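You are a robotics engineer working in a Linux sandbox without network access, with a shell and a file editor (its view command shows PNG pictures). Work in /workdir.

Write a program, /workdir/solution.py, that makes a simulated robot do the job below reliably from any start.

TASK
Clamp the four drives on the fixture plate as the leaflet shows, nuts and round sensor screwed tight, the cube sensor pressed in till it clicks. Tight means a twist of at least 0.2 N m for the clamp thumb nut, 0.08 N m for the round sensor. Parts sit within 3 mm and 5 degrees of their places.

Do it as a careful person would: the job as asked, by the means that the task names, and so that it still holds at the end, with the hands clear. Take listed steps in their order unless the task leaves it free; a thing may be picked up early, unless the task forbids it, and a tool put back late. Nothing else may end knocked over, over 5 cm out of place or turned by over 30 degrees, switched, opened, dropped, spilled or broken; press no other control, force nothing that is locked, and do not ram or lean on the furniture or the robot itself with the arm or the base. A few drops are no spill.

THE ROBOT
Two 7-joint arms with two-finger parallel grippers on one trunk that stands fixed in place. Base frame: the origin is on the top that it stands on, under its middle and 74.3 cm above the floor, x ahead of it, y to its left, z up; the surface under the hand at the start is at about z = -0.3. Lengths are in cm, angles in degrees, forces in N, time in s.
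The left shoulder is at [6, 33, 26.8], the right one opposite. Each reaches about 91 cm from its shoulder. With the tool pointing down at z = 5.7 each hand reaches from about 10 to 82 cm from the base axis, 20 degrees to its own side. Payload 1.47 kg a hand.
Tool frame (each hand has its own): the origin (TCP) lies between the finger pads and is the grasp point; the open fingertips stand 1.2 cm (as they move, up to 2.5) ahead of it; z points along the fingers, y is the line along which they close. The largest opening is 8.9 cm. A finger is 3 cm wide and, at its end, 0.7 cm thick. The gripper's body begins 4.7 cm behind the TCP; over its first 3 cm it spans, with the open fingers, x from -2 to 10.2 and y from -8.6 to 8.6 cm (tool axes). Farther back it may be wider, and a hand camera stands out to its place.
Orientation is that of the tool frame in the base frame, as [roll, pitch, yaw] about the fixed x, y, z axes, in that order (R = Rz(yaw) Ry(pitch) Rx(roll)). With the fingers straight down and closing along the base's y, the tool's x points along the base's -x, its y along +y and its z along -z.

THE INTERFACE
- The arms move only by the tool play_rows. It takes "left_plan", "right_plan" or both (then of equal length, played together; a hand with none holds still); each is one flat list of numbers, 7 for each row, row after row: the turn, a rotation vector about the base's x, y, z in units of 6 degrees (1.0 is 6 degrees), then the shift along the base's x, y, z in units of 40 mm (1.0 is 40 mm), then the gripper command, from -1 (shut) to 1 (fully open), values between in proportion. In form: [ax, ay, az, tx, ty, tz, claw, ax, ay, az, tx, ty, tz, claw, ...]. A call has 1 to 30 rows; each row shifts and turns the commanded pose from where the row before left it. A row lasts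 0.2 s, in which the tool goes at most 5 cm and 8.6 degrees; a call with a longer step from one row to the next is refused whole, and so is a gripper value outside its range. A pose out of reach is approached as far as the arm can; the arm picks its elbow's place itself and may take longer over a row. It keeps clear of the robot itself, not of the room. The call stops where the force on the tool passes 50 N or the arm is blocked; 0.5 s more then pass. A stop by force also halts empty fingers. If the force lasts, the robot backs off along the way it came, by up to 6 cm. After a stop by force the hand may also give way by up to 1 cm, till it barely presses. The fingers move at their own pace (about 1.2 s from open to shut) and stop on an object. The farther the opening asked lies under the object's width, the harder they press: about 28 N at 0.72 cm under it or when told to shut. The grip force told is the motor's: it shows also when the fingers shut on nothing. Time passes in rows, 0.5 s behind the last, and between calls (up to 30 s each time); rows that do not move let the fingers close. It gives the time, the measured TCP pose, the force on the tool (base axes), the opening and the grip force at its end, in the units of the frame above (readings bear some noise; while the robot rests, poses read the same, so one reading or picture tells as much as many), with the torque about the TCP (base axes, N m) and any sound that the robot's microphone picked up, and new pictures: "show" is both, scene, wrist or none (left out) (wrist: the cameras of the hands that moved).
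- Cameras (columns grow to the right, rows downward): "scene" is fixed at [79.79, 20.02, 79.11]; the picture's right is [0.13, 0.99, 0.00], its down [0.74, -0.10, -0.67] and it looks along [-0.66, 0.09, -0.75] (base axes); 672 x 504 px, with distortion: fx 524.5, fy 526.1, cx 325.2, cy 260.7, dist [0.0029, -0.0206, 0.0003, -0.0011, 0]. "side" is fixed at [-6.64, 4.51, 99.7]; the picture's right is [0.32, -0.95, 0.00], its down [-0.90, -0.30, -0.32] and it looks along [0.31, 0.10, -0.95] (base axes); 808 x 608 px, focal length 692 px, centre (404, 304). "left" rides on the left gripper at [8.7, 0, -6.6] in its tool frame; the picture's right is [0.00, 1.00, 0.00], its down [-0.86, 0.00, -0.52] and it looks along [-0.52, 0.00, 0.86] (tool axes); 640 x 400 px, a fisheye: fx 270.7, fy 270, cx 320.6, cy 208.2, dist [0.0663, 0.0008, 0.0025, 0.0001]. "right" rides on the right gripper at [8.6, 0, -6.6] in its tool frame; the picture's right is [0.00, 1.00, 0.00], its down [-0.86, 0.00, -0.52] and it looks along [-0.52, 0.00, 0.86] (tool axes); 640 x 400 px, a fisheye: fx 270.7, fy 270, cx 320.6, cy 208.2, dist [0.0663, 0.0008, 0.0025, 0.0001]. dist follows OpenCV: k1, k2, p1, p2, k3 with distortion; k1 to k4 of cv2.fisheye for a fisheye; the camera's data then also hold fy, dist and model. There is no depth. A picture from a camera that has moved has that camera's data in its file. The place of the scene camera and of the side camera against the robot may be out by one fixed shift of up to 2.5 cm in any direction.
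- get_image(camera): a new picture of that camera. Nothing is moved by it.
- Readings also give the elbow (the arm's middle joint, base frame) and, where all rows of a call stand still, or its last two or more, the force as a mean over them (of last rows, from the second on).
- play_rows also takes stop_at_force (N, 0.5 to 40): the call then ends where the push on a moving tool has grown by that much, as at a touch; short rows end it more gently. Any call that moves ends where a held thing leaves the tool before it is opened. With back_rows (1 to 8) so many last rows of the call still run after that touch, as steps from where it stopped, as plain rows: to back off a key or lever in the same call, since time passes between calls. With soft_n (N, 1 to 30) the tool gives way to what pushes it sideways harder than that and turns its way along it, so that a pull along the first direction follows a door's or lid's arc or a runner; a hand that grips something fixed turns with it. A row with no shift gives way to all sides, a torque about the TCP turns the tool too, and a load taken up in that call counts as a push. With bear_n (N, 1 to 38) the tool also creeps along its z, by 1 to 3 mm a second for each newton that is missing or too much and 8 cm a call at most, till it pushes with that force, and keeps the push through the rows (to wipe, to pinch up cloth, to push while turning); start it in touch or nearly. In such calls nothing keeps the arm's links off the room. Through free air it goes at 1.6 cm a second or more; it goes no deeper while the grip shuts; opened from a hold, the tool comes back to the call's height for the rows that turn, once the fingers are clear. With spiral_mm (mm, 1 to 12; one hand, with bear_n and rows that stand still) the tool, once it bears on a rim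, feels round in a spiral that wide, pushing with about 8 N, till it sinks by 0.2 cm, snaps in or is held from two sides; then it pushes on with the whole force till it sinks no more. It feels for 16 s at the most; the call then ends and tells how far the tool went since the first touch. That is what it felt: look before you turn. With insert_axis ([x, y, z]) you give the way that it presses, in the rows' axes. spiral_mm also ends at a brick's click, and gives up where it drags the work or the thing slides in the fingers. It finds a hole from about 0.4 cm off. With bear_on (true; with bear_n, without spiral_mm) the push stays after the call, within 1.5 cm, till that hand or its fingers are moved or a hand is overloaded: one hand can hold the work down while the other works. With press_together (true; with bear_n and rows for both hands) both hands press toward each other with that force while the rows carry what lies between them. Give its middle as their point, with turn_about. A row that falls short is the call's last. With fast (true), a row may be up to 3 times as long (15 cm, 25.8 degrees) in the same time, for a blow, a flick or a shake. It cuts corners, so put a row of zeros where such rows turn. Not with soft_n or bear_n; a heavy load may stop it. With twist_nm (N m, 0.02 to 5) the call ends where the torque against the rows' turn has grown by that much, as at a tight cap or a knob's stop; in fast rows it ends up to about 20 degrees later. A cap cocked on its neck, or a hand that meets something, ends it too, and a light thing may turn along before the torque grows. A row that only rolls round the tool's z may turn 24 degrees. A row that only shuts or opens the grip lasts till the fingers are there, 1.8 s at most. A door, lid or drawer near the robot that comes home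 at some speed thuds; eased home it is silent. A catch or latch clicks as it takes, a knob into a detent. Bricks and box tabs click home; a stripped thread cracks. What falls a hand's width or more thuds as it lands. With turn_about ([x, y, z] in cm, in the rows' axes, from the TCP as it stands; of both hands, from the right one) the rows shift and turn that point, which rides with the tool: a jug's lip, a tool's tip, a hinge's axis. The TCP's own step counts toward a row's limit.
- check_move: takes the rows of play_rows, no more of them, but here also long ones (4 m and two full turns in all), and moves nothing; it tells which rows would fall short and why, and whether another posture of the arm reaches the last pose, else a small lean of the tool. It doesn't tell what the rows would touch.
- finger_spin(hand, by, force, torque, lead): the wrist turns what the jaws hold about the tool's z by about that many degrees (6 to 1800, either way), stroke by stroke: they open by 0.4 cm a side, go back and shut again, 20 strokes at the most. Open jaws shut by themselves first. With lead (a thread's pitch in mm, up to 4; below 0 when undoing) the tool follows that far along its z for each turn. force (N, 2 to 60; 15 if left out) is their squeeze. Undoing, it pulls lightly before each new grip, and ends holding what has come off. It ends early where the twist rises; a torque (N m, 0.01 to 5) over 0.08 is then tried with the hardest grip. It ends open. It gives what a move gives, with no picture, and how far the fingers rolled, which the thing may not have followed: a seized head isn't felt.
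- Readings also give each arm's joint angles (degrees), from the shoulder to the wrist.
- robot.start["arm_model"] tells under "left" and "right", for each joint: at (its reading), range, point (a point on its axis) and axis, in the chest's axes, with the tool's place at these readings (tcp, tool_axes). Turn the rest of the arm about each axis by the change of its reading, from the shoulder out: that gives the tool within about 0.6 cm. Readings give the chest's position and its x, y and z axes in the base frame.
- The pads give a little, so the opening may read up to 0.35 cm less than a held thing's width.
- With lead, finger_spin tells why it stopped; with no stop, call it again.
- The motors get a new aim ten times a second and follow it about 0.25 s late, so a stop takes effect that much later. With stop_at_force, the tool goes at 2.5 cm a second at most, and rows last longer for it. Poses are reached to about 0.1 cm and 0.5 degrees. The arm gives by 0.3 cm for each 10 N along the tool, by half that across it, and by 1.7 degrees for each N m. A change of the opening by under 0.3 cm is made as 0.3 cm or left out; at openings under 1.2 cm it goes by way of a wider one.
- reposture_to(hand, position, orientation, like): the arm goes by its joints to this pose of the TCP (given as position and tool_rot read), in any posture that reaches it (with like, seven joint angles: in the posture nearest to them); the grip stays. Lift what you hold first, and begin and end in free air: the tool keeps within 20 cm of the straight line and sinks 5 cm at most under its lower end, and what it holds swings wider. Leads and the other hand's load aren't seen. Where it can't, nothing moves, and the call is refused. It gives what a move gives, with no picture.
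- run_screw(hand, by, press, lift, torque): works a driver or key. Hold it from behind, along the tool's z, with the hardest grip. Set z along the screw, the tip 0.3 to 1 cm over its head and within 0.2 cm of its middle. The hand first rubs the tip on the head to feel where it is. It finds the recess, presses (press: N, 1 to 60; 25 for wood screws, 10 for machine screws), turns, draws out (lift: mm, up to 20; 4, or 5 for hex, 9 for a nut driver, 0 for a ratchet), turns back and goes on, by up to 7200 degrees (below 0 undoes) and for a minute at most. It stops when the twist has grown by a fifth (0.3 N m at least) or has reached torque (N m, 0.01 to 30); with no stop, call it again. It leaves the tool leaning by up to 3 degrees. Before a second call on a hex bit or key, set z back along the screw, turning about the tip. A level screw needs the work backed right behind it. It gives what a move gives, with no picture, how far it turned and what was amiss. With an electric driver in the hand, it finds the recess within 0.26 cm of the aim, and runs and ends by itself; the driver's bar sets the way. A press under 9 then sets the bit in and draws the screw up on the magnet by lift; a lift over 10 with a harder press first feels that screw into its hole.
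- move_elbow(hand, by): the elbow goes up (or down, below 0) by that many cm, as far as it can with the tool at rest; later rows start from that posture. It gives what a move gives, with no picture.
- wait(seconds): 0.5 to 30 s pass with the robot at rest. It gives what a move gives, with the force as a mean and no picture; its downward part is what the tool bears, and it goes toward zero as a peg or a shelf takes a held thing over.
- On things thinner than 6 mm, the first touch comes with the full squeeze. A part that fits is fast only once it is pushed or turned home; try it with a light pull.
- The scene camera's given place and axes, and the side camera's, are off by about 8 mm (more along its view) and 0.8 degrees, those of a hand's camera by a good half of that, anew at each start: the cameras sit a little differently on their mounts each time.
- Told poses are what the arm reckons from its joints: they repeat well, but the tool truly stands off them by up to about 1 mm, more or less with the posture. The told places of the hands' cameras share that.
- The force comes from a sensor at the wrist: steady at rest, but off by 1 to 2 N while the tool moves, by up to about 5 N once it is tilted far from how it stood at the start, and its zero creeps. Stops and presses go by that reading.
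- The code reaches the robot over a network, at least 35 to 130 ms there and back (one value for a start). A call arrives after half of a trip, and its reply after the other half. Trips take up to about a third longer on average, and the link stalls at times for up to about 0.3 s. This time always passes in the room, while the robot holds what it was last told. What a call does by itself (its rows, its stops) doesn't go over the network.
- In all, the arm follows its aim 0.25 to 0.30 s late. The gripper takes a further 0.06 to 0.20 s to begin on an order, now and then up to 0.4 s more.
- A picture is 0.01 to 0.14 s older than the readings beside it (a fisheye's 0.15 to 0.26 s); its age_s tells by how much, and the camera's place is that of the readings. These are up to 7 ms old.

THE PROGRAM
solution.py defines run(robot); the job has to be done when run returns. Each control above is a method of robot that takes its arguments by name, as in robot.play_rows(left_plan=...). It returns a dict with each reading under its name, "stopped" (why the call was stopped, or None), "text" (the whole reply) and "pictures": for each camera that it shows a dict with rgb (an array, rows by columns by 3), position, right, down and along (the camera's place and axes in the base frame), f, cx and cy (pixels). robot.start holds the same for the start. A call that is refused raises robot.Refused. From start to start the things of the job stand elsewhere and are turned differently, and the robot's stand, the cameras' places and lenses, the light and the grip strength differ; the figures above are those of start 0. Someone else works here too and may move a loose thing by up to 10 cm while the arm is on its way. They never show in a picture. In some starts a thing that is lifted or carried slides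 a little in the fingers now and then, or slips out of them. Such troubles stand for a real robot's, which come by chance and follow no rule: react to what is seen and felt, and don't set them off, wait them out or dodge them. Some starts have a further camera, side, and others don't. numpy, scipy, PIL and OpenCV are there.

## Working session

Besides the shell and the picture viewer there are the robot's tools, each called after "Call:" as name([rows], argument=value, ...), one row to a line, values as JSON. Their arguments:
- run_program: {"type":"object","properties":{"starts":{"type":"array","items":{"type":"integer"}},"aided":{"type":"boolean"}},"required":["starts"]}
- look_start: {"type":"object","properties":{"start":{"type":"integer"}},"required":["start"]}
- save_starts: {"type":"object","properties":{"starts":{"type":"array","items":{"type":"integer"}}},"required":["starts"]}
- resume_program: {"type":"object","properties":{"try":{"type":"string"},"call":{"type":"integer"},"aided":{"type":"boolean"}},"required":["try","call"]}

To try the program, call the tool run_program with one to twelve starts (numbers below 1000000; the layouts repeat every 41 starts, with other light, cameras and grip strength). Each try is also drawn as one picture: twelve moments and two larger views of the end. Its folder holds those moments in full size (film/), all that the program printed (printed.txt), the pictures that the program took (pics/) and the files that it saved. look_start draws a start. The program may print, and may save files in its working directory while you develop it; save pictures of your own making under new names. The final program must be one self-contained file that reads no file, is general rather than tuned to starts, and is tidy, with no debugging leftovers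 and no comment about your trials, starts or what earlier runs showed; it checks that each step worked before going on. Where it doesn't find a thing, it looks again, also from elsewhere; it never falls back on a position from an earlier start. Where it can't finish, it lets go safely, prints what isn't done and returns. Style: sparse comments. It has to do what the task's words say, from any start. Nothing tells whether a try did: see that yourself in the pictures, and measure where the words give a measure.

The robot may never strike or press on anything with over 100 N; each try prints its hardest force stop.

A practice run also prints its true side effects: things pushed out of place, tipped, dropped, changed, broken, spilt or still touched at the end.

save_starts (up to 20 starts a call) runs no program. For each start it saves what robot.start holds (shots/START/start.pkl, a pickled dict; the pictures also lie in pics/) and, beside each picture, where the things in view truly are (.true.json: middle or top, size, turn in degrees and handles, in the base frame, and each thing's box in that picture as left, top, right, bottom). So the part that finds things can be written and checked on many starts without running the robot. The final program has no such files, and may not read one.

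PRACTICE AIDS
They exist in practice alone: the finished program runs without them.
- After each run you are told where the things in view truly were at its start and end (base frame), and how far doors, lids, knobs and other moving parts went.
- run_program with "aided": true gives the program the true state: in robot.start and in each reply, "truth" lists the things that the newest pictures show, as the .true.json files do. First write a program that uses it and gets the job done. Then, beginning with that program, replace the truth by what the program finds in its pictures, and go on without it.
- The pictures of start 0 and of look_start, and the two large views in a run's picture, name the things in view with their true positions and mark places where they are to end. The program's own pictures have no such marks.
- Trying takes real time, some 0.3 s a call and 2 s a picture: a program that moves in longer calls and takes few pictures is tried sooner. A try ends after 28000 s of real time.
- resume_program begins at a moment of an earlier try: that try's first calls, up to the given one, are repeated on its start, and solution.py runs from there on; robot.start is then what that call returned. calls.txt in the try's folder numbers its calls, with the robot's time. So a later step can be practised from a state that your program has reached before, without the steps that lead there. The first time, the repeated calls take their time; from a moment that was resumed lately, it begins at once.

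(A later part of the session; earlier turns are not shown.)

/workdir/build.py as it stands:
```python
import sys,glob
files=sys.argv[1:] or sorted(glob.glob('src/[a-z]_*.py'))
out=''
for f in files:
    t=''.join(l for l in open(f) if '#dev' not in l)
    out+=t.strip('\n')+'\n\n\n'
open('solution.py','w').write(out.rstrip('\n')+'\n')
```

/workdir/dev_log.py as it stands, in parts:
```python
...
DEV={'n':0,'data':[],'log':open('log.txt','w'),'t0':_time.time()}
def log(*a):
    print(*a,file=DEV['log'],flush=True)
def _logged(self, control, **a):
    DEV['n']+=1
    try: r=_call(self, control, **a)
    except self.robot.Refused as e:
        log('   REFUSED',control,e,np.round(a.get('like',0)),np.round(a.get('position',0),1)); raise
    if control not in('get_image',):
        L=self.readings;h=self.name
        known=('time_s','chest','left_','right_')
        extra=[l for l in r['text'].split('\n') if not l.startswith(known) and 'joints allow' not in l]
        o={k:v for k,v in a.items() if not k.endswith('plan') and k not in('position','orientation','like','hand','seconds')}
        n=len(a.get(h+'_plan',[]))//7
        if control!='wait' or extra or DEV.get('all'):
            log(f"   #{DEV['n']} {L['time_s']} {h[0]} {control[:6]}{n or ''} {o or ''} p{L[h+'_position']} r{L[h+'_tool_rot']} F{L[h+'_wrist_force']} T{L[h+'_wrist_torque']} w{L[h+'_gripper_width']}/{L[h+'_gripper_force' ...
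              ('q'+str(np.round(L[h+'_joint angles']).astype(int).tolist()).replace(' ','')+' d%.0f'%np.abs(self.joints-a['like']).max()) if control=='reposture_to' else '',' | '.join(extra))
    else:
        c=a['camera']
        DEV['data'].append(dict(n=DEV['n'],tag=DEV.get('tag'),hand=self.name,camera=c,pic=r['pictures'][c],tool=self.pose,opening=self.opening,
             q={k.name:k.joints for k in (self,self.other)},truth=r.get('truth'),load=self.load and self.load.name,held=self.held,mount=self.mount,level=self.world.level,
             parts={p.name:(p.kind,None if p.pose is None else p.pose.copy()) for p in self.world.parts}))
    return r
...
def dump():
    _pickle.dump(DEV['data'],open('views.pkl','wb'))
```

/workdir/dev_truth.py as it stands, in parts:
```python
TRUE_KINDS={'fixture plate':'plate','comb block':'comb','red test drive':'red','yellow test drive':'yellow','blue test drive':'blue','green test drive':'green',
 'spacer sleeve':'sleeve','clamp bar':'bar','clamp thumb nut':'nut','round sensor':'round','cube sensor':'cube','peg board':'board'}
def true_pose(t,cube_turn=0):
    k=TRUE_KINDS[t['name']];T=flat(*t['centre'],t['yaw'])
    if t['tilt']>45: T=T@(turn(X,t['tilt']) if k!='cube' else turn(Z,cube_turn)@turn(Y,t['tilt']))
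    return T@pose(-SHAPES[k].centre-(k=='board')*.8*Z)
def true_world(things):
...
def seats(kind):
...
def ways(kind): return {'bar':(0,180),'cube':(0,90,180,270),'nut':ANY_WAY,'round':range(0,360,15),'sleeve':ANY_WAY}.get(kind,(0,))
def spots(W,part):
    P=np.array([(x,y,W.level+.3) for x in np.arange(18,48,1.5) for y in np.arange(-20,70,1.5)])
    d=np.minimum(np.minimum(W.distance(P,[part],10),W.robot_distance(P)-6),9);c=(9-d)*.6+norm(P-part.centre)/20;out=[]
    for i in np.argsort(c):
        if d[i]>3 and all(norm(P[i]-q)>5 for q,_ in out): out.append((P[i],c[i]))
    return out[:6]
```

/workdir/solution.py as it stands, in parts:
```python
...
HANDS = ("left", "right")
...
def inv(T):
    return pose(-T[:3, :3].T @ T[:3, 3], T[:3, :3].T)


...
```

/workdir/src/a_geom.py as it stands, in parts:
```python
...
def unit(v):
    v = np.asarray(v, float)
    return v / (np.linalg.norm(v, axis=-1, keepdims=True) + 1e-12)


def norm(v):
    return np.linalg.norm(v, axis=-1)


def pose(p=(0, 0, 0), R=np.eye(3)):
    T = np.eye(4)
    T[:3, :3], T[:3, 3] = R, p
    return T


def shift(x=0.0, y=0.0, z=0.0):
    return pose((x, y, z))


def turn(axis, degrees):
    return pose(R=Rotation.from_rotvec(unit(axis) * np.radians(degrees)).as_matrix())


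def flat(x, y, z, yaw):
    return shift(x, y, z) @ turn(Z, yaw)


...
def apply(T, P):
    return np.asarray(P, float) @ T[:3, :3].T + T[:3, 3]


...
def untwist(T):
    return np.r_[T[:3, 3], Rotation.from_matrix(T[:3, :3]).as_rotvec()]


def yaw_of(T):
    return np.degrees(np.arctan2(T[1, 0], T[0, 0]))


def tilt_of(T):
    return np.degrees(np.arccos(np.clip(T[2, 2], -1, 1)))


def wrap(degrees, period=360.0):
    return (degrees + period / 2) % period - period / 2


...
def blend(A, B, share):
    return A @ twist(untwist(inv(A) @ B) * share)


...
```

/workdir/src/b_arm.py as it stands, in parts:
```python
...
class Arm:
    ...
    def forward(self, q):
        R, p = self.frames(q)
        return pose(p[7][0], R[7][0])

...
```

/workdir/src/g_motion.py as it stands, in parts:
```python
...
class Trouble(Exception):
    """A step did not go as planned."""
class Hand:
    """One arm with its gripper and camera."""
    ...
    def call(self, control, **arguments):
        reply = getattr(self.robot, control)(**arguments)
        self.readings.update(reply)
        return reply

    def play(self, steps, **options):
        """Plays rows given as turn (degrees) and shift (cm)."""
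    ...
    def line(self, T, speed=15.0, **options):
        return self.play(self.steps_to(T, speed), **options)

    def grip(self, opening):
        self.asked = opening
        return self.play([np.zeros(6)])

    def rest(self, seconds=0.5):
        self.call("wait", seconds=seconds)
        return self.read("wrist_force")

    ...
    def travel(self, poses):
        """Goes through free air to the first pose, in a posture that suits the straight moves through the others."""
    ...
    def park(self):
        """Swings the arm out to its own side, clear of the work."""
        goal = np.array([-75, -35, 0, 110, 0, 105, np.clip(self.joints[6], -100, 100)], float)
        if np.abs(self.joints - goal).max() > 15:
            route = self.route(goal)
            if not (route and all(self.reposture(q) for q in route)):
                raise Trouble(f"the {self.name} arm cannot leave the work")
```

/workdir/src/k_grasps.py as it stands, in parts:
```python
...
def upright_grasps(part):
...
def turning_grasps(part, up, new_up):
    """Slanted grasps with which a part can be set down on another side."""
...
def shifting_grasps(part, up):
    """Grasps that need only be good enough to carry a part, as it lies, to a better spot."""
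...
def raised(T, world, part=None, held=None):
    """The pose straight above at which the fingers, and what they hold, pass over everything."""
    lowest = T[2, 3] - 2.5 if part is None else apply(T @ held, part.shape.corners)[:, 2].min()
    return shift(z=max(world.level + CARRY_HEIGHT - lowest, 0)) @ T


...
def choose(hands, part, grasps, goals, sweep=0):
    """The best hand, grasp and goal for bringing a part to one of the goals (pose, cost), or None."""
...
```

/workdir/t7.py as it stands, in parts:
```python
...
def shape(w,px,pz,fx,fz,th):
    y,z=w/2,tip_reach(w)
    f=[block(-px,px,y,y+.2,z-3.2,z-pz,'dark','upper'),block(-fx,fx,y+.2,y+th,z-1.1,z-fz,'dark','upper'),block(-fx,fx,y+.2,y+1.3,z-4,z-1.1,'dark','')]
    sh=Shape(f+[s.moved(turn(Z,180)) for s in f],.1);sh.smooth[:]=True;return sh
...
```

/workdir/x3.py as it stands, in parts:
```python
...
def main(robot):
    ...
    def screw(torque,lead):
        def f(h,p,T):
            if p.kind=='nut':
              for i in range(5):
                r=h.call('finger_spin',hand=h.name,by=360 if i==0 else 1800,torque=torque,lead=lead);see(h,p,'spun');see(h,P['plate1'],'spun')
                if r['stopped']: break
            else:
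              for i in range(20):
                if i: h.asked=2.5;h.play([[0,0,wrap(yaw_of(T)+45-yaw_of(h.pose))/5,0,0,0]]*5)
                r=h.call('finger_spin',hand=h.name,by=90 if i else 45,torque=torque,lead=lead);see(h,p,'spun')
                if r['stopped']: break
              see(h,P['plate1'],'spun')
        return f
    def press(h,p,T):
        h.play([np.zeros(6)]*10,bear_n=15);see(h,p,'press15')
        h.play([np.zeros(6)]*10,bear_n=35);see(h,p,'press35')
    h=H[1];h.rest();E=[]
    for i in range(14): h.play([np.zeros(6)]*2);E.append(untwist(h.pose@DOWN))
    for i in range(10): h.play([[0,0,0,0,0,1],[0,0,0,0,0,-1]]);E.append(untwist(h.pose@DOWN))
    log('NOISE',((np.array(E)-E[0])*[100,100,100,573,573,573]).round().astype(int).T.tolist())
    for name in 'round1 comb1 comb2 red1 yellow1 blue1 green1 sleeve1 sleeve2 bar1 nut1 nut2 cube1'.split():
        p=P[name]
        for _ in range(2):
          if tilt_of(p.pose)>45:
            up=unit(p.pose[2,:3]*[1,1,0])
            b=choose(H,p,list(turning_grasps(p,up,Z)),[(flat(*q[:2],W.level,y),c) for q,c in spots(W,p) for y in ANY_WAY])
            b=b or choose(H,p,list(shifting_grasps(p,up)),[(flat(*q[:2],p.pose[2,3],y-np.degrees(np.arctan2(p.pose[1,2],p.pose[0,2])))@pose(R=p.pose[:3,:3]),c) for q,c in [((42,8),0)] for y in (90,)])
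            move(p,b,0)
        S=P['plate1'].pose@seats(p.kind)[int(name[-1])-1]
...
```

```bash
cd /workdir && cat > x4.py <<'EOF'
import traceback
def run(robot):
    try: main(robot)
    except Exception: log(traceback.format_exc());print(traceback.format_exc()[-300:])
    dump()
_play=Hand.play;_rep=Hand.reposture
def play2(self,steps,**o):
    A=self.aim;r=_play(self,steps,**o);B=A
    for s in steps: B=pose(B[:3,3]+np.array(s[3:]),Rotation.from_rotvec(s[:3],degrees=True).as_matrix()@B[:3,:3])
    if r['stopped']:
        d=B[:3,3]-A[:3,3];B=blend(A,B,(self.pose[:3,3]-A[:3,3])@d/(d@d+1e-9))
    if 'bear_n' in o: B=self.pose
    self.aim=B;log('      dev',(100*(self.pose[:3,3]-B[:3,3])).round().astype(int),np.degrees(untwist(self.pose@inv(B))[3:]).round(1));return r
def rep2(self,q):
    ok=_rep(self,q);B=self.aim=self.arm.forward(q) if ok else self.pose;log('      dev',(100*(self.pose[:3,3]-B[:3,3])).round().astype(int),np.degrees(untwist(self.pose@inv(B))[3:]).round(1));return ok
def steps2(self,T,speed=15.):
    here = self.aim
    step = np.r_[Rotation.from_matrix(T[:3, :3] @ here[:3, :3].T).as_rotvec(degrees=True), T[:3, 3] - here[:3, 3]]
    count = int(np.ceil(max(norm(step[:3]) / 8, norm(step[3:]) / (0.2 * speed), 1)))
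    return [step / count] * count
Hand.play=play2;Hand.reposture=rep2;Hand.steps_to=steps2
def main(robot):
    R=dict(robot.start);W=true_world(robot.start['truth']);H=[Hand(robot,h,R,W) for h in HANDS];H[0].other,H[1].other=H[1],H[0]
    for h in H: h.aim=h.pose
    P={p.name:p for p in W.parts}
    def see(h,p,tag):
        DEV['tag']=(p.name,tag);F=h.rest();r=h.call('get_image',camera=h.name)
        here=apply(h.pose@h.held,p.shape.centre) if h.load is p else p.centre
        c=[t for t in r['truth'] if TRUE_KINDS.get(t['name'])==p.kind]
        t=min(c,key=lambda t:norm(t['centre']-here)) if c else None
        pl=[u for u in r['truth'] if u['name']=='fixture plate']
        if pl: P['plate1'].pose=true_pose(pl[0])
        log(' see',p.name,tag,'F',F,'off',t and ((t['centre']-here).round(2),t['centre'],t['yaw'],t['tilt']),'plate',pl and (pl[0]['centre'],pl[0]['yaw']))
        return np.array(t['centre'])-here if t else np.zeros(3)
    def move(p,plan,entry,keep=False):
        h,g,goal=plan;log('==',p.name,h.name,g.cost);H.sort(key=lambda k:k is not h);rel=inv(P['plate1'].pose)@goal
        h.other.park();T=p.pose@g.tool;held=inv(g.tool)
        h.travel([raised(T,W,p,held),T]);h.grip(g.opening)
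        d=see(h,p,'hover')
        if norm(d)>.3: log('MOVED');p.pose=pose(d)@p.pose;T=p.pose@g.tool;h.line(raised(T,W,p,held))
        h.line(shift(z=4)@T);d=see(h,p,'near')
        if norm(d)>.3:
            log('MOVED');h.line(raised(T,W,p,held));p.pose=pose(d)@p.pose;T=p.pose@g.tool;h.line(raised(T,W,p,held));h.line(shift(z=4)@T);see(h,p,'near')
        h.line(T,2.5,stop_at_force=6);see(h,p,'at')
        h.grip(0);h.load,h.held,p.pose=p,held,None;see(h,p,'shut')
        h.line(shift(z=2.5)@T,3);h.line(raised(T,W,p,held));d=see(h,p,'lifted')
        if norm(d)>3: raise Trouble('lost')
        T=goal@g.tool;h.travel([raised(T,W,p,held),T]);d=see(h,p,'carried')
        if norm(d)>3: raise Trouble('lost')
        if entry: goal=P['plate1'].pose@rel;T=goal@g.tool
        if norm(d)>.15: T=pose(-d)@T
        h.line(shift(z=entry+.7)@T);see(h,p,'above')
        r=h.line(shift(z=-.2)@T,2.5 if entry>2 else 1.5,stop_at_force=5);see(h,p,'down');short=h.pose[2,3]-T[2,3];log(' short',round(short,2))
        for k in range(8):
            if short<.25 or keep: break
            T2=pose(apply(turn(Z,135*k),X)*(.12+.02*k))@T
            h.line(shift(z=.3)@h.aim,3);h.line(shift(z=short+.3)@T2,3)
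            h.line(shift(z=-.2)@T2,2.5,stop_at_force=5);short=h.pose[2,3]-T[2,3];log(' short',round(short,2));see(h,p,'again')
        if keep: keep(h,p,T)
        h.grip(g.opening);h.load=None;p.pose=goal;see(h,p,'open')
        h.line(shift(z=4)@h.aim,6);d=see(h,p,'left');p.pose=pose(d)@goal
        h.line(raised(h.aim,W));see(h,p,'high')
    def screw(torque,lead):
        def f(h,p,T):
            if p.kind=='nut' and p.name=='nut2':
              for i in range(8):
                r=h.call('finger_spin',hand=h.name,by=360 if i==0 else 1080,torque=torque,lead=lead);h.aim=h.pose;see(h,p,'spun')
                if r['stopped']: break
            else:
              for i in range(60):
                if i: h.asked=h.opening;h.play([[0,0,wrap(yaw_of(T)+45-yaw_of(h.pose))/5,0,0,0]]*5)
                r=h.call('finger_spin',hand=h.name,by=90 if i else 45,torque=torque,lead=lead);h.aim=h.pose
                if i%4==0 or r['stopped']: see(h,p,'spun')
                if r['stopped']: break
        return f
    def press(h,p,T):
        h.line(shift(z=-1)@h.aim,1,stop_at_force=15);see(h,p,'push15')
        h.play([np.zeros(6)]*10,bear_n=15);see(h,p,'press15')
        h.play([np.zeros(6)]*10,bear_n=35);see(h,p,'press35')
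    for name in 'round1 comb1 comb2 red1 yellow1 blue1 green1 sleeve1 sleeve2 bar1 nut1 nut2 cube1'.split():
        p=P[name]
        for _ in range(2):
          if tilt_of(p.pose)>45:
            up=unit(p.pose[2,:3]*[1,1,0])
            b=choose(H,p,list(turning_grasps(p,up,Z)),[(flat(*q[:2],W.level,y),c) for q,c in spots(W,p) for y in ANY_WAY])
            b=b or choose(H,p,list(shifting_grasps(p,up)),[(flat(*q[:2],p.pose[2,3],y-np.degrees(np.arctan2(p.pose[1,2],p.pose[0,2])))@pose(R=p.pose[:3,:3]),c) for q,c in spots(W,p)[:1] for y in (90,)])
            move(p,b,0)
        S=P['plate1'].pose@seats(p.kind)[int(name[-1])-1]
        b=choose(H,p,list(upright_grasps(p)),[(S@turn(Z,y),0) for y in ways(p.kind)],40 if p.kind in('nut','round') else 0)
        move(p,b,{'comb':.4,'sleeve':10,'bar':2.7,'nut':1.5,'cube':.4,'round':.5}.get(p.kind,2.4),{'nut':screw(.3,1.25),'round':screw(.12,.8),'cube':press}.get(p.kind))
EOF
python3 build.py src/[a-z]_*.py dev_log.py dev_truth.py x4.py
```

```text
(no output)
```

Call:
run_program(starts=[1,11,42], aided=true)

```text
start 1: the program ran to its end; ended at 675 s after 618 calls; force stops 0; side effects: none; picture: runs/011_start1/film.png
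truly, at the start (base frame, cm): fixture plate middle [22.4, 10.1, 5.2], turned -28.0 degrees; comb block middle [49.6, 24.7, 1.1], turned -80.0 degrees; comb block middle [47.0, -5.6, 1.1], turned 75.0 degrees; red test drive middle [30.0, 25.9, 3.7], turned -99.0 degrees; yellow test drive middle [30.8, 31.0, 3.7], turned -99.0 degrees; blue test drive middle [29.6, 23.3, 3.7], turned -99.0 degrees; green test drive middle [30.4, 28.5, 3.7], turned -99.0 degrees; spacer sleeve middle [37.9, -5.5, 3.9], turned -95.0 degrees; spacer sleeve middle [37.4, -11.1, 3.9], turned -95.0 degrees; clamp bar middle [41.9, 7.8, 0.4], turned -95.0 degrees; clamp thumb nut middle [35.9, -15.9, 0.6], turned -107.0 degrees; clamp thumb nut middle [15.5, -16.3, 0.6], turned 89.0 degrees; round sensor middle [36.3, 10.2, 0.4], turned 171.0 degrees; cube sensor middle [42.6, -16.2, 0.4], turned -84.0 degrees; drive fixture leaflet middle [61.5, 0.3, 12.9], turned -95.0 degrees; peg board middle [31.5, -7.7, 0.7], turned -95.0 degrees
truly, at the end (base frame, cm): fixture plate middle [22.3, 10.1, 5.2], turned -28.0 degrees; comb block middle [20.0, 5.8, 2.4], turned -28.0 degrees; comb block middle [24.6, 14.5, 2.4], turned 152.0 degrees; red test drive middle [18.8, 11.9, 5.2], turned -28.0 degrees; yellow test drive middle [21.1, 10.6, 5.2], turned -28.0 degrees; blue test drive middle [23.4, 9.4, 5.2], turned -28.0 degrees; green test drive middle [25.7, 8.1, 5.2], turned -28.0 degrees; spacer sleeve middle [16.0, 13.4, 5.1], turned -96.0 degrees; spacer sleeve middle [28.6, 6.7, 5.1], turned -82.0 degrees; clamp bar middle [41.9, 7.8, 0.4], turned -95.0 degrees; clamp thumb nut middle [35.9, -15.9, 0.6], turned -107.0 degrees; clamp thumb nut middle [15.5, -16.3, 0.6], turned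 89.0 degrees; round sensor middle [26.4, 2.0, 3.6], turned -71.0 degrees; cube sensor middle [42.6, -16.2, 0.4], turned -84.0 degrees; peg board middle [31.5, -7.7, 0.7], turned -95.0 degrees; drive holder middle [30.2, 27.2, 0.8], turned -99.0 degrees
^^^^^^^^^^^^^^^^^^^^^^^^^^^^^^^^^^^^^^^^^^^^^^^^^^^^^^^^^^^^^^^^^^^^^^^^^^^^^^^
  File "solution.py", line 1398, in move
    h,g,goal=plan;log('==',p.name,h.name,g.cost);H.sort(key=lambda k:k is not h);rel=inv(P['plate1'].pose)@goal
    ^^^^^^^^
TypeError: cannot unpack non-iterable NoneType object

start 11: the program ran to its end; ended at 4 s after 6 calls; force stops 0; side effects: none; picture: runs/011_start11/film.png
truly, at the start (base frame, cm): fixture plate middle [21.0, 15.5, 5.0], turned -83.0 degrees; comb block middle [39.1, 31.3, 0.9], turned 124.0 degrees; comb block middle [42.2, -5.1, 0.9], turned -93.0 degrees; red test drive middle [25.1, 31.7, 3.5], turned -92.0 degrees; yellow test drive middle [25.3, 36.9, 3.5], turned -92.0 degrees; blue test drive middle [25.1, 29.1, 3.5], turned -92.0 degrees; green test drive middle [25.2, 34.3, 3.5], turned -92.0 degrees; spacer sleeve middle [34.6, 0.1, 3.7], turned -93.0 degrees; spacer sleeve middle [34.3, -5.5, 3.7], turned -93.0 degrees; clamp bar middle [38.7, 15.1, 0.3], turned -135.0 degrees; clamp thumb nut middle [33.5, -10.5, 0.4], turned -4.0 degrees; clamp thumb nut middle [15.4, -5.2, 0.4], turned 134.0 degrees; round sensor middle [26.7, 1.5, 0.9], turned -21.0 degrees; cube sensor middle [26.6, -4.5, 0.8], turned 31.0 degrees; drive fixture leaflet middle [58.2, 12.8, 12.7], turned -91.0 degrees; peg board middle [28.3, -2.4, 0.5], turned -93.0 degrees
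truly, at the end (base frame, cm): fixture plate middle [21.0, 15.5, 5.0], turned -83.0 degrees; comb block middle [39.1, 31.3, 0.9], turned 124.0 degrees; comb block middle [42.2, -5.1, 0.9], turned -93.0 degrees; red test drive middle [25.1, 31.7, 3.5], turned -92.0 degrees; yellow test drive middle [25.3, 36.9, 3.5], turned -92.0 degrees; blue test drive middle [25.1, 29.1, 3.5], turned -92.0 degrees; green test drive middle [25.2, 34.3, 3.5], turned -92.0 degrees; spacer sleeve middle [34.6, 0.1, 3.7], turned -93.0 degrees; spacer sleeve middle [34.3, -5.5, 3.7], turned -93.0 degrees; clamp bar middle [38.7, 15.1, 0.3], turned -135.0 degrees; clamp thumb nut middle [33.5, -10.5, 0.4], turned -4.0 degrees; clamp thumb nut middle [15.4, -5.2, 0.4], turned 134.0 degrees; round sensor middle [26.7, 1.5, 0.9], turned -21.0 degrees; cube sensor middle [26.6, -4.5, 0.8], turned 31.0 degrees; drive holder middle [25.2, 33.0, 0.6], turned -92.0 degrees
line 1400, in move
    h.travel([raised(T,W,p,held),T]);h.grip(g.opening)
    ~~~~~~~~^^^^^^^^^^^^^^^^^^^^^^^^
  File "solution.py", line 989, in travel
    raise Trouble(f"the {self.name} arm finds no way to {poses[0][:3, 3].round()}")
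<run_path>.Trouble: the left arm finds no way to [26. -0. 16.]

start 42: the program ran to its end; ended at 20 s after 18 calls; force stops 0; side effects: none; picture: runs/011_start42/film.png
truly, at the start (base frame, cm): fixture plate middle [22.4, 10.1, 5.1], turned -28.0 degrees; comb block middle [49.6, 24.7, 1.0], turned -80.0 degrees; comb block middle [47.0, -5.6, 1.0], turned 75.0 degrees; red test drive middle [30.0, 25.9, 3.6], turned -99.0 degrees; yellow test drive middle [30.8, 31.0, 3.6], turned -99.0 degrees; blue test drive middle [29.6, 23.3, 3.6], turned -99.0 degrees; green test drive middle [30.4, 28.5, 3.6], turned -99.0 degrees; spacer sleeve middle [37.9, -5.5, 3.7], turned -95.0 degrees; spacer sleeve middle [37.4, -11.1, 3.7], turned -95.0 degrees; clamp bar middle [41.9, 7.8, 0.3], turned -95.0 degrees; clamp thumb nut middle [35.9, -15.9, 0.4], turned -107.0 degrees; clamp thumb nut middle [15.5, -16.3, 0.4], turned 89.0 degrees; round sensor middle [36.3, 10.2, 0.3], turned 171.0 degrees; cube sensor middle [42.6, -16.2, 0.3], turned -84.0 degrees; drive fixture leaflet middle [61.5, 0.3, 12.7], turned -95.0 degrees; peg board middle [31.5, -7.7, 0.6], turned -95.0 degrees
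truly, at the end (base frame, cm): fixture plate middle [22.4, 10.1, 5.1], turned -28.0 degrees; comb block middle [49.6, 24.7, 1.0], turned -80.0 degrees; comb block middle [47.0, -5.6, 1.0], turned 75.0 degrees; red test drive middle [30.0, 25.9, 3.6], turned -99.0 degrees; yellow test drive middle [30.8, 31.0, 3.6], turned -99.0 degrees; blue test drive middle [29.6, 23.3, 3.6], turned -99.0 degrees; green test drive middle [30.4, 28.5, 3.6], turned -99.0 degrees; spacer sleeve middle [37.9, -5.5, 3.7], turned -95.0 degrees; spacer sleeve middle [37.4, -11.1, 3.7], turned -95.0 degrees; clamp bar middle [41.9, 7.8, 0.3], turned -95.0 degrees; clamp thumb nut middle [35.9, -15.9, 0.4], turned -107.0 degrees; clamp thumb nut middle [15.5, -16.3, 0.4], turned 89.0 degrees; round sensor middle [30.2, 2.6, 0.3], turned -20.0 degrees; cube sensor middle [42.6, -16.2, 0.3], turned -84.0 degrees; drive holder middle [30.2, 27.2, 0.7], turned -99.0 degrees; peg board middle [31.5, -7.7, 0.6], turned -95.0 degrees
 File "solution.py", line 1365, in run
    try: main(robot)
         ~~~~^^^^^^^
  File "solution.py", line 1449, in main
    move(p,b,0)
    ~~~~^^^^^^^
  File "solution.py", line 1409, in move
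    if norm(d)>3: raise Trouble('lost')
                  ^^^^^^^^^^^^^^^^^^^^^
<run_path>.Trouble: lost
```

```bash
cd /workdir && cat runs/011_start42/log.txt | cut -c1-220 | grep -v "dev \[" | head -24; echo; cat runs/011_start11/log.txt | cut -c1-250 | head -14; echo; grep -n "short\|==\|MOVED" runs/011_start1/log.txt | tr '\n' ';'
```

```text
== round1 left 0
   #1 3.0 r repost  p[12.68,-58.27,45.5] r[179.9,-0.2,24.7] F[0.1,-0.1,0.1] T[0.01,0.01,0.0] w8.88/0.1 q[-71,-35,-2,110,-1,105,-98] d4 
   #2 5.3 l repost  p[36.48,11.54,16.54] r[179.9,36.9,80.8] F[0.6,0.3,0.1] T[-0.04,0.07,-0.05] w8.88/0.0 q[23,-16,-5,150,48,51,66] d0 
   #3 6.9 l play_r1  p[36.53,11.51,16.55] r[179.9,36.9,80.9] F[0.5,0.4,0.0] T[-0.05,0.05,-0.05] w3.07/0.0  
 see round1 hover F [ 0.6  0.4 -0.1] off (array([0., 0., 0.]), [36.3, 10.2, 0.3], 171.0, 93) plate ([22.4, 10.1, 5.1], -28.0)
   #6 9.3 l play_r4  p[36.53,11.57,6.47] r[-180.0,37.0,80.8] F[0.5,0.4,0.3] T[-0.04,0.05,-0.05] w3.07/0.0  
 see round1 near F [0.5 0.4 0.3] off (array([0., 0., 0.]), [36.3, 10.2, 0.3], 171.0, 93) plate ([22.4, 10.1, 5.1], -28.0)
   #9 12.6 l play_r8 {stop_at_force: 6} p[36.48,11.55,2.5] r[180.0,36.9,80.9] F[0.5,0.4,0.1] T[-0.04,0.06,-0.04] w3.07/0.0  
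 see round1 at F [0.5 0.3 0.2] off (array([0., 0., 0.]), [36.3, 10.2, 0.3], 171.0, 93) plate ([22.4, 10.1, 5.1], -28.0)
   #12 15.1 l play_r1  p[36.48,11.53,2.54] r[179.9,36.9,80.9] F[0.7,0.5,0.2] T[-0.04,0.06,-0.04] w1.58/27.5  
 see round1 shut F [0.8 0.5 0.4] off (array([ 0.03,  0.02, -0.02]), [36.3, 10.2, 0.3], 169.0, 93) plate ([22.4, 10.1, 5.1], -28.0)
   #15 17.7 l play_r5  p[36.51,11.58,5.01] r[180.0,36.9,80.9] F[0.8,0.9,-0.3] T[-0.1,0.09,-0.07] w1.58/27.7  
   #16 19.1 l play_r4  p[36.48,11.55,16.63] r[180.0,36.9,80.8] F[0.7,0.2,0.2] T[0.0,0.08,-0.07] w1.25/1.2  heard: thud
 see round1 lifted F [0.6 0.4 0.2] off (array([ -6.1 ,  -7.61, -14.06]), [30.2, 2.6, 0.3], -20.0, 93) plate ([22.4, 10.1, 5.1], -28.0)
Traceback (most recent call last):
  File "solution.py", line 1365, in run
    try: main(robot)
         ~~~~^^^^^^^
  File "solution.py", line 1449, in main
    move(p,b,0)
    ~~~~^^^^^^^
  File "solution.py", line 1409, in move
    if norm(d)>3: raise Trouble('lost')
                  ^^^^^^^^^^^^^^^^^^^^^

== round1 left 0.5
   #1 3.3 r repost  p[12.73,-58.26,45.5] r[-179.9,-0.2,24.7] F[0.4,-0.1,0.1] T[0.01,0.06,0.0] w8.89/0.2 q[-71,-35,-2,110,-1,105,-98] d4 
      dev [-5  4  2] [ 0.2 -0.1 -0.3]
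   REFUSED reposture_to it found no way there; nothing moved [105.  33. -32. 102. -20.  99. 144.] [26.1 -0.1 16.2]
      dev [0 0 0] [0. 0. 0.]
   REFUSED reposture_to it found no way there; nothing moved [ 90.  29. -14. 101. -25. 102. 150.] [26.1 -0.1 16.2]
      dev [0 0 0] [0. 0. 0.]
   REFUSED reposture_to it found no way there; nothing moved [ 73.  29.   6. 101. -31. 106. 156.] [26.1 -0.1 16.2]
      dev [0 0 0] [0. 0. 0.]
   REFUSED reposture_to it found no way there; nothing moved [-64. -37. 134. 103. -14.  97. 138.] [26.1 -0.1 16.2]
      dev [0 0 0] [0. 0. 0.]
   REFUSED reposture_to it found no way there; nothing moved [ 56.  32.  27. 100. -37. 111. 162.] [26.1 -0.1 16.2]
      dev [0 0 0] [0. 0. 0.]
Traceback (most recent call last):

1:== round1 right 1.5;32: short 0.1;42:== round1 right 0.0;71: short 0.42;122:== comb1 right 2.0943951023931953;151: short 0.15;161:== comb2 right 0.0;190: short 0.17;200:== red1 right 2.0943951023931953;231: short 0.41;238: short 0.39;246: short 0.38;254: short 0.38;262: short 0.38;270: short 0.38;278: short 0.36;286: short 0.4;294: short 0.38;305:== yellow1 right 0.0;336: short 0.31;343: short 0.3;351: short 0.31;359: short 0.31;367: short 0.33;375: short 0.3;383: short 0.3;391: short 0.33;399: short 0.32;410:== blue1 right 0.0;439: short 0.26;446: short 0.28;454: short 0.28;462: short 0.28;470: short 0.26;478: short 0.28;486: short 0.27;494: short 0.27;502: short 0.32;513:== green1 right 2.0943951023931953;542: short 0.3;549: short 0.32;557: short 0.31;565: short 0.31;573: short 0.3;581: short 0.3;589: short 0.28;597: short 0.32;605: short 0.33;616:== sleeve1 right 2.792526803190927;649: short 0.32;656: short 0.31;664: short 0.31;672: short 0.28;680: short 0.28;688: short 0.26;696: short 0.23;707:== sleeve2 right 0.0;736: short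 0.37;743: short 0.35;751: short 0.34;759: short 0.37;767: short 0.31;775: short 0.36;783: short 0.32;791: short 0.29;799: short 0.3;818:    h,g,goal=plan;log('==',p.name,h.name,g.cost);H.sort(key=lambda k:k is not h);rel=inv(P['plate1'].pose)@goal;
```

```bash
cd /workdir && awk '/== comb1/,/== red1/' runs/011_start1/log.txt | cut -c1-150 | head -62; awk '/== comb1/,0' runs/011_start1/log.txt | grep " dev" | sed 's/ *dev//' | awk '{printf "%s;", $0}' | tr -s ' ' | cut -c1-3500
```

```text
== comb1 right 2.0943951023931953
   #105 208.3 r repost  p[49.71,24.24,17.43] r[180.0,15.0,-80.0] F[-0.1,-0.6,0.1] T[0.1,-0.01,-0.02] w2.85/0.1 q[48,48,3,58,11,64,126] d1 
      dev [ 3 -2  0] [-0. -0.  0.]
   #106 209.6 r play_r1  p[49.72,24.24,17.43] r[180.0,15.0,-80.0] F[-0.1,-0.8,0.2] T[0.12,0.0,-0.02] w3.25/0.0  
      dev [ 4 -2  0] [-0. -0.  0.]
 see comb1 hover F [ 0.  -0.7  0. ] off (array([0., 0., 0.]), [49.6, 24.7, 1.1], -80.0, 0) plate ([22.4, 10.1, 5.2], -28.0)
   #109 212.2 r play_r4  p[49.73,24.23,7.48] r[180.0,15.0,-80.0] F[0.3,-0.6,0.0] T[0.12,0.05,-0.01] w3.25/0.1  
      dev [ 5 -3  5] [-0.  0.  0.]
 see comb1 near F [ 0.1 -0.4  0.1] off (array([0., 0., 0.]), [49.6, 24.7, 1.1], -80.0, 0) plate ([22.4, 10.1, 5.2], -28.0)
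   #112 215.8 r play_r9 {stop_at_force: 6} p[49.67,24.28,3.48] r[180.0,15.0,-80.0] F[0.4,-0.4,0.1] T[0.07,0.08,0.01] w3.25/0.0  
      dev [-1  2  5] [-0.  0.  0.]
 see comb1 at F [ 0.3 -0.6  0. ] off (array([0., 0., 0.]), [49.6, 24.7, 1.1], -80.0, 0) plate ([22.4, 10.1, 5.2], -28.0)
   #115 218.3 r play_r1  p[49.66,24.26,3.49] r[180.0,15.0,-80.0] F[0.3,-0.7,-0.1] T[0.11,0.08,0.01] w2.01/27.6  
      dev [-2  0  6] [-0.  0.  0.]
 see comb1 shut F [ 0.2 -0.7  0. ] off (array([-0.08, -0.  , -0.05]), [49.5, 24.7, 1.1], -80.0, 0) plate ([22.4, 10.1, 5.2], -28.0)
   #118 221.0 r play_r5  p[49.62,24.24,5.96] r[180.0,15.0,-80.0] F[0.1,-0.6,-0.6] T[0.1,0.02,-0.01] w2.01/28.7  
      dev [-6 -2  3] [-0.  0.  0.]
   #119 222.4 r play_r4  p[49.61,24.21,17.41] r[180.0,14.9,-80.0] F[0.0,-0.4,-1.3] T[0.1,0.01,-0.02] w2.01/28.1  
      dev [-7 -5 -2] [-0.1 -0.   0. ]
 see comb1 lifted F [ 0.1 -0.5 -0.7] off (array([-0.05,  0.03,  0.  ]), [49.5, 24.7, 15.1], -80.0, 0) plate ([22.4, 10.1, 5.2], -28.0)
   #122 225.9 r repost  p[20.52,5.64,17.44] r[-179.9,14.9,-28.0] F[0.2,-0.7,-0.5] T[0.12,0.03,-0.03] w2.01/28.0 q[47,-7,15,135,21,54,78] d6 
      dev [-2 -1  1] [ 0.  -0.1 -0. ]
 see comb1 carried F [ 0.2 -0.6 -0.4] off (array([-0.03,  0.05, -0.07]), [20.1, 5.9, 15.0], -28.0, 0) plate ([22.4, 10.1, 5.2], -28.0)
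   #125 228.5 r play_r4  p[20.55,5.63,5.65] r[-179.9,14.9,-28.0] F[0.3,-0.8,-0.9] T[0.13,0.04,-0.04] w2.01/27.9  
      dev [ 1 -2 -6] [ 0.  -0.1 -0. ]
 see comb1 above F [ 0.2 -0.7 -0.7] off (array([-0.07,  0.03,  0.05]), [20.1, 5.9, 3.4], -28.0, 0) plate ([22.4, 10.1, 5.2], -28.0)
   #128 231.3 r play_r5 {stop_at_force: 5} p[20.56,5.68,4.76] r[-179.9,15.0,-28.0] F[0.4,-1.0,0.3] T[0.15,0.06,-0.05] w2.01/28.0  stopped in row 5 (ri
      dev [2 3 0] [ 0.1 -0.  -0. ]
 see comb1 down F [ 0.2 -0.7  0.1] off (array([-0.06,  0.01, -0.03]), [20.1, 5.9, 2.4], -28.0, 0) plate ([22.4, 10.1, 5.2], -28.0)
 short 0.15
   #131 233.6 r play_r1  p[20.55,5.68,4.76] r[-179.9,15.0,-28.0] F[0.0,-0.7,0.1] T[0.11,0.02,-0.03] w3.19/0.1  
      dev [1 3 0] [ 0.1 -0.  -0. ]
 see comb1 open F [ 0.1 -0.7  0.1] off (array([-0.05,  0.04,  0.12]), [20.1, 5.9, 2.4], -28.0, 0) plate ([22.4, 10.1, 5.2], -28.0)
   #134 236.1 r play_r4  p[20.56,5.61,8.76] r[-179.9,14.9,-28.0] F[0.1,-0.5,0.0] T[0.1,0.02,-0.03] w3.19/0.0  
      dev [ 2 -4  0] [ 0.  -0.1 -0. ]
 see comb1 left F [ 0.1 -0.6  0.1] off (array([-0.05,  0.04,  0.12]), [20.1, 5.9, 2.4], -28.0, 0) plate ([22.4, 10.1, 5.2], -28.0)
   #137 238.6 r play_r3  p[20.55,5.68,16.16] r[-179.9,15.0,-28.0] F[-0.1,-0.5,0.1] T[0.09,-0.02,-0.03] w3.19/0.0  
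      dev [1 3 6] [ 0.1 -0.  -0. ]
 see comb1 high F [ 0.2 -0.3  0.1] off (array([0., 0., 0.]), [20.1, 5.9, 2.4], -28.0, 0) plate ([22.4, 10.1, 5.2], -28.0)
== comb2 right 0.0
   #140 242.1 r repost  p[47.03,-5.65,17.17] r[-179.8,-0.1,-105.0] F[0.2,-0.5,0.0] T[0.09,0.02,-0.01] w3.19/0.2 q[35,8,-1,117,0,55,139] d5 
      dev [ 3 -5  4] [-0.1 -0.2  0. ]
   #141 242.9 r play_r1  p[46.98,-5.63,17.18] r[-179.8,-0.1,-104.8] F[0.1,-0.5,0.1] T[0.08,0.01,-0.01] w3.19/0.0  
      dev [-2 -3  5] [-0.1 -0.2  0.2]
 see comb2 hover F [ 0.3 -0.4  0.1] off (array([0., 0., 0.]), [47.0, -5.6, 1.1], 75.0, 0) plate ([22.4, 10.1, 5.2], -28.0)
   #144 245.4 r play_r4  p[46.95,-5.66,7.05] r[-179.9,-0.1,-104.9] F[-0.4,-0.7,-0.4] T[0.09,-0.04,-0.02] w3.19/0.1  
      dev [-5 -6 -8] [-0.1 -0.1  0.1]
 see comb2 near F [ 0.2 -0.6  0.2] off (array([0., 0., 0.]), [47.0, -5.6, 1.1], 75.0, 0) plate ([22.4, 10.1, 5.2], -28.0)
   #147 248.9 r play_r9 {stop_at_force: 6} p[46.99,-5.59,3.18] r[-179.8,-0.1,-104.8] F[0.0,-0.7,0.1] T[0.12,0.01,-0.01] w3.19/0.1  
      dev [-1  1  5] [-0.1 -0.2  0.2]
 see comb2 at F [ 0.  -0.6  0. ] off (array([0., 0., 0.]), [47.0, -5.6, 1.1], 75.0, 0) plate ([22.4, 10.1, 5.2], -28.0)
   #150 251.4 r play_r1  p[46.99,-5.61,3.17] r[-179.8,-0.1,-104.9] F[0.1,-0.5,0.1] T[0.14,0.01,-0.02] w2.01/28.0  
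      dev [-1 -1  4] [-0.1 -0.2  0.1]
 see comb2 shut F [ 0.  -0.7  0.1] off (array([ 0.  ,  0.01, -0.04]), [47.0, -5.6, 1.1], 75.0, 0) plate ([22.4, 10.1, 5.2], -28.0)
   #153 254.1 r play_r5  p[47.01,-5.63,5.78] r[-179.8,0.0,-104.8] F[0.2,-0.7,-0.7] T[0.12,0.03,-0.01] w2.01/27.3  
      dev [ 1 -3 15] [-0.1 -0.2  0.2]
   #154 255.5 r play_r4  p[46.98,-5.61,17.13] r[-179.9,-0.1,-104.8] F[0.2,-0.4,-0.7] T[0.08,0.04,-0.01] w2.01/28.4  
      dev [-2 -1  0] [-0.1 -0.1  0.2]
 see comb2 lifted F [ 0.1 -0.4 -0.6] off (array([-0.01,  0.02, -0.01]), [47.0, -5.6, 15.1], 75.0, 0) plate ([22.4, 10.1, 5.2], -28.0)
   #157 258.2 r repost  p[24.59,14.39,17.12] r[-179.9,0.2,-28.1] F[0.1,-0.6,-0.7] T[0.12,0.02,-0.01] w2.01/28.4 q[70,11,-2,114,1,56,96] d1 
      dev [-6  5 -1] [ 0.2  0.1 -0.1]
 see comb2 carried F [ 0.  -0.4 -0.7] off (array([-0.09, -0.02, -0.05]), [24.6, 14.3, 15.0], 152.0, 0) plate ([22.4, 10.1, 5.2], -28.0)
 [ 3 -2 0] [-0. -0. 0.]; [ 4 -2 0] [-0. -0. 0.]; [ 5 -3 5] [-0. 0. 0.]; [-1 2 5] [-0. 0. 0.]; [-2 0 6] [-0. 0. 0.]; [-6 -2 3] [-0. 0. 0.]; [-7 -5 -2] [-0.1 -0. 0. ]; [-2 -1 1] [ 0. -0.1 -0. ]; [ 1 -2 -6] [ 0. -0.1 -0. ]; [2 3 0] [ 0.1 -0. -0. ]; [1 3 0] [ 0.1 -0. -0. ]; [ 2 -4 0] [ 0. -0.1 -0. ]; [1 3 6] [ 0.1 -0. -0. ]; [ 3 -5 4] [-0.1 -0.2 0. ]; [-2 -3 5] [-0.1 -0.2 0.2]; [-5 -6 -8] [-0.1 -0.1 0.1]; [-1 1 5] [-0.1 -0.2 0.2]; [-1 -1 4] [-0.1 -0.2 0.1]; [ 1 -3 15] [-0.1 -0.2 0.2]; [-2 -1 0] [-0.1 -0.1 0.2]; [-6 5 -1] [ 0.2 0.1 -0.1]; [ 2 1 -1] [ 0.1 -0. 0. ]; [-5 5 0] [ 0.1 -0. 0. ]; [-5 5 -1] [ 0. -0.1 0. ]; [-3 -4 1] [ 0.2 -0.1 0. ]; [ 0 -9 -3] [ 0.1 -0. 0. ]; [-4 -2 -3] [-0.2 -0.1 -0. ]; [-1 0 -2] [-0. 0. -0.1]; [5 5 0] [ 0. -0. -0.1]; [ 1 -1 3] [-0.1 0. -0.1]; [1 0 6] [ 0. -0. -0.1]; [ 5 -1 4] [ 0. -0. -0.1]; [-4 -3 -7] [-0.1 0. -0.1]; [-7 5 -6] [-0.1 -0.1 0.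 ]; [-9 0 -2] [ 0.1 0. -0.1]; [-7 5 3] [ 0.2 -0.1 -0.1]; [1 4 0] [ 0.1 -0. -0.1]; [ 0 4 -4] [ 0.2 -0.1 -0.1]; [-1 0 -6] [ 0.1 0. -0. ]; [6 0 0] [ 0.1 -0. -0.1]; [-1 0 -1] [ 0.2 -0.1 -0.1]; [ 2 -1 -2] [ 0.2 -0.1 0. ]; [2 0 0] [ 0.2 -0.1 -0.1]; [ 0 -1 1] [ 0.2 -0.1 -0.1]; [-5 5 -2] [ 0.2 -0. -0.1]; [-1 5 0] [ 0.2 -0.1 -0.1]; [-2 5 -1] [ 0.2 -0.1 -0.1]; [-8 -3 -3] [ 0. 0. -0.1]; [-6 -3 0] [-0.1 0. -0.1]; [4 4 5] [-0.2 0.1 -0.1]; [ 4 -2 -4] [-0.1 0. -0.1]; [6 4 0] [ 0. -0.1 -0.1]; [ 2 -1 0] [-0.1 -0. -0.1]; [-3 5 -3] [ 0.1 0.3 -0.1]; [-6 0 0] [ 0. 0.3 -0.1]; [ 3 -4 -4] [ 0.2 0.6 -0.1]; [10 -6 2] [-0.2 0.2 -0.1]; [-2 -7 0] [-0.2 0.2 -0.1]; [ 5 -7 -3] [ 0. -0.1 -0.1]; [6 1 6] [ 0.2 -0.2 -0.1]; [7 2 0] [-0. -0.1 -0.1]; [7 1 0] [ 0. -0.1 -0.1]; [ 8 -8 5] [ 0.1 -0.2 -0.1]; [ 4 -8 -2] [ 0.1 -0.2 -0.1]; [-4 0 0] [ 0.1 -0.2 0. ]; [ 7 -9 1] [0. 0.1 0. ]; [ 5 -9 1] [0. 0.1 0.1]; [ 5 -8 2] [-0.1 0.1 0.1]; [2 0 2] [0. 0.1 0.1]; [2 0 2] [0. 0.1 0.1]; [ 4 -8 0] [0. 0.1 0.1]; [ -2 -11 -2] [-0.1 0.1 0.1]; [ 2 -5 2] [ 0. -0.1 -0. ]; [ 3 -4 0] [ 0. -0.1 -0. ]; [3 2 0] [-0. -0.1 0. ]; [6 0 1] [ 0. -0.1 -0. ]; [-2 -8 -3] [ 0.1 -0. 0. ]; [3 0 0] [-0. -0.1 0. ]; [ 1 0 -1] [ 0. -0.1 -0. ]; [ 2 -1 -1] [-0. -0.2 -0. ]; [7 2 0] [ 0. -0.1 -0. ]; [ 3 -3 2] [ 0. -0.1 0.1]; [ 8 -3 1] [ 0.2 -0.1 0. ]; [ 4 -1 0] [ 0. -0.1 -0. ]; [ 5 -5 -1] [ 0. -0.1 -0. ]; [ 6 -1 3] [-0.3 -0.1 -0.1]; [-5 -1 0] [-0.4 0. -0.1]; [ 4 7 -1] [-0.4 -0. -0.1]; [ 2 -2 -2] [-0.2 -0.2 -0.1]; [2 1 0] [-0.3 -0.1 -0.1]; [ 3 -2 0] [-0.1 0. -0.1]; [-4 1 -3] [ 0.1 0.3 -0.1]; [-4 5 0] [ 0. 0.2 -0.1]; [-4 -2 -4] [ 0.1 0.3 -0.1]; [-4 -2 1] [-0.5 0.1 -0.1]; [-7 -7 0] [-0.2 0.1 -0.1]; [-7 -2 -9] [-0.5 0.1 -0.1]; [-2 5 1] [ 0.2 -0.1 -0.1]; [3 4 0] [ 0.1 -0.2 -0.1]; [-2 -1 0] [ 0. 0.2 -0.1]; [-9 -1 -7] [ 0. 0.1 -0.1]; [ 1 -3 -5] [ 0. 0.1 -0.1]; [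 7 2 -1] [-0.2 0. -0.1]; [ 1 0 -1] [-0.2 0. 0. ]; [-5 2 -1] [-0.1 0. 0. ]; [ 0 -3 6] [-0.1 0. 0. ]; [-1 -4 3] [-0. 0. 0.]; [-6 3 7] [-0.1 0. 0. ]; [-4 0 3] [-0. 0. 0.]; [ -6 -4 -11] [ 0. -0.1 0.2]; [ 2 0 -5] [ 0.1 -0.2 0.1]; [-4 2 0] [ 0.1 -0.3 -0. ]; [-5 -1 1] [-0. -0.2 0.1]; [-2 0 3] [ 0.1 0. -0.1]; [ 4 10 0] [ 0.3 0.2 -0.1]; [-2 -1 -9] [ 0. 0. -0.1]; [6 0 3] [-0.1 -0.3 -0.1]; [10 8 0] [-0. -0.2 -0.1]; [ 1 1 -2] [-0.1 -0.2 0. ]; [ 3 5 -1] [ 0.1 -0. -0.1]; [1 0 0] [ 0.1 0. -0.1]; [2 0 0] [ 0.1 0. -0.1]; [ 3 -4 -4] [ 0. 0.1 -0.1]; [ 3 -5 0] [ 0.1 0. -0.1]; [ 4 -1 -1] [ 0. 0.2 -0.1]; [-3 2 -2] [ 0.1 -0. -0.1]; [-1 6 0] [ 0.1 -0. -0.1]; [-3 -1 -2] [ 0.1 0. -0.1]; [-12 5 -3] [ 0.1 0.2 -0.1]; [-10 3 0] [ 0.2 0.1 -0.1]; [-12 -2 -3] [ 0.4 0.3 -0.1]; [ 2 -7 -3] [-0.1 0. -0.2]; [-1 -6 0] [ 0.1 0. -0.1]; [-3 -6 -1] [ 0.1 
```

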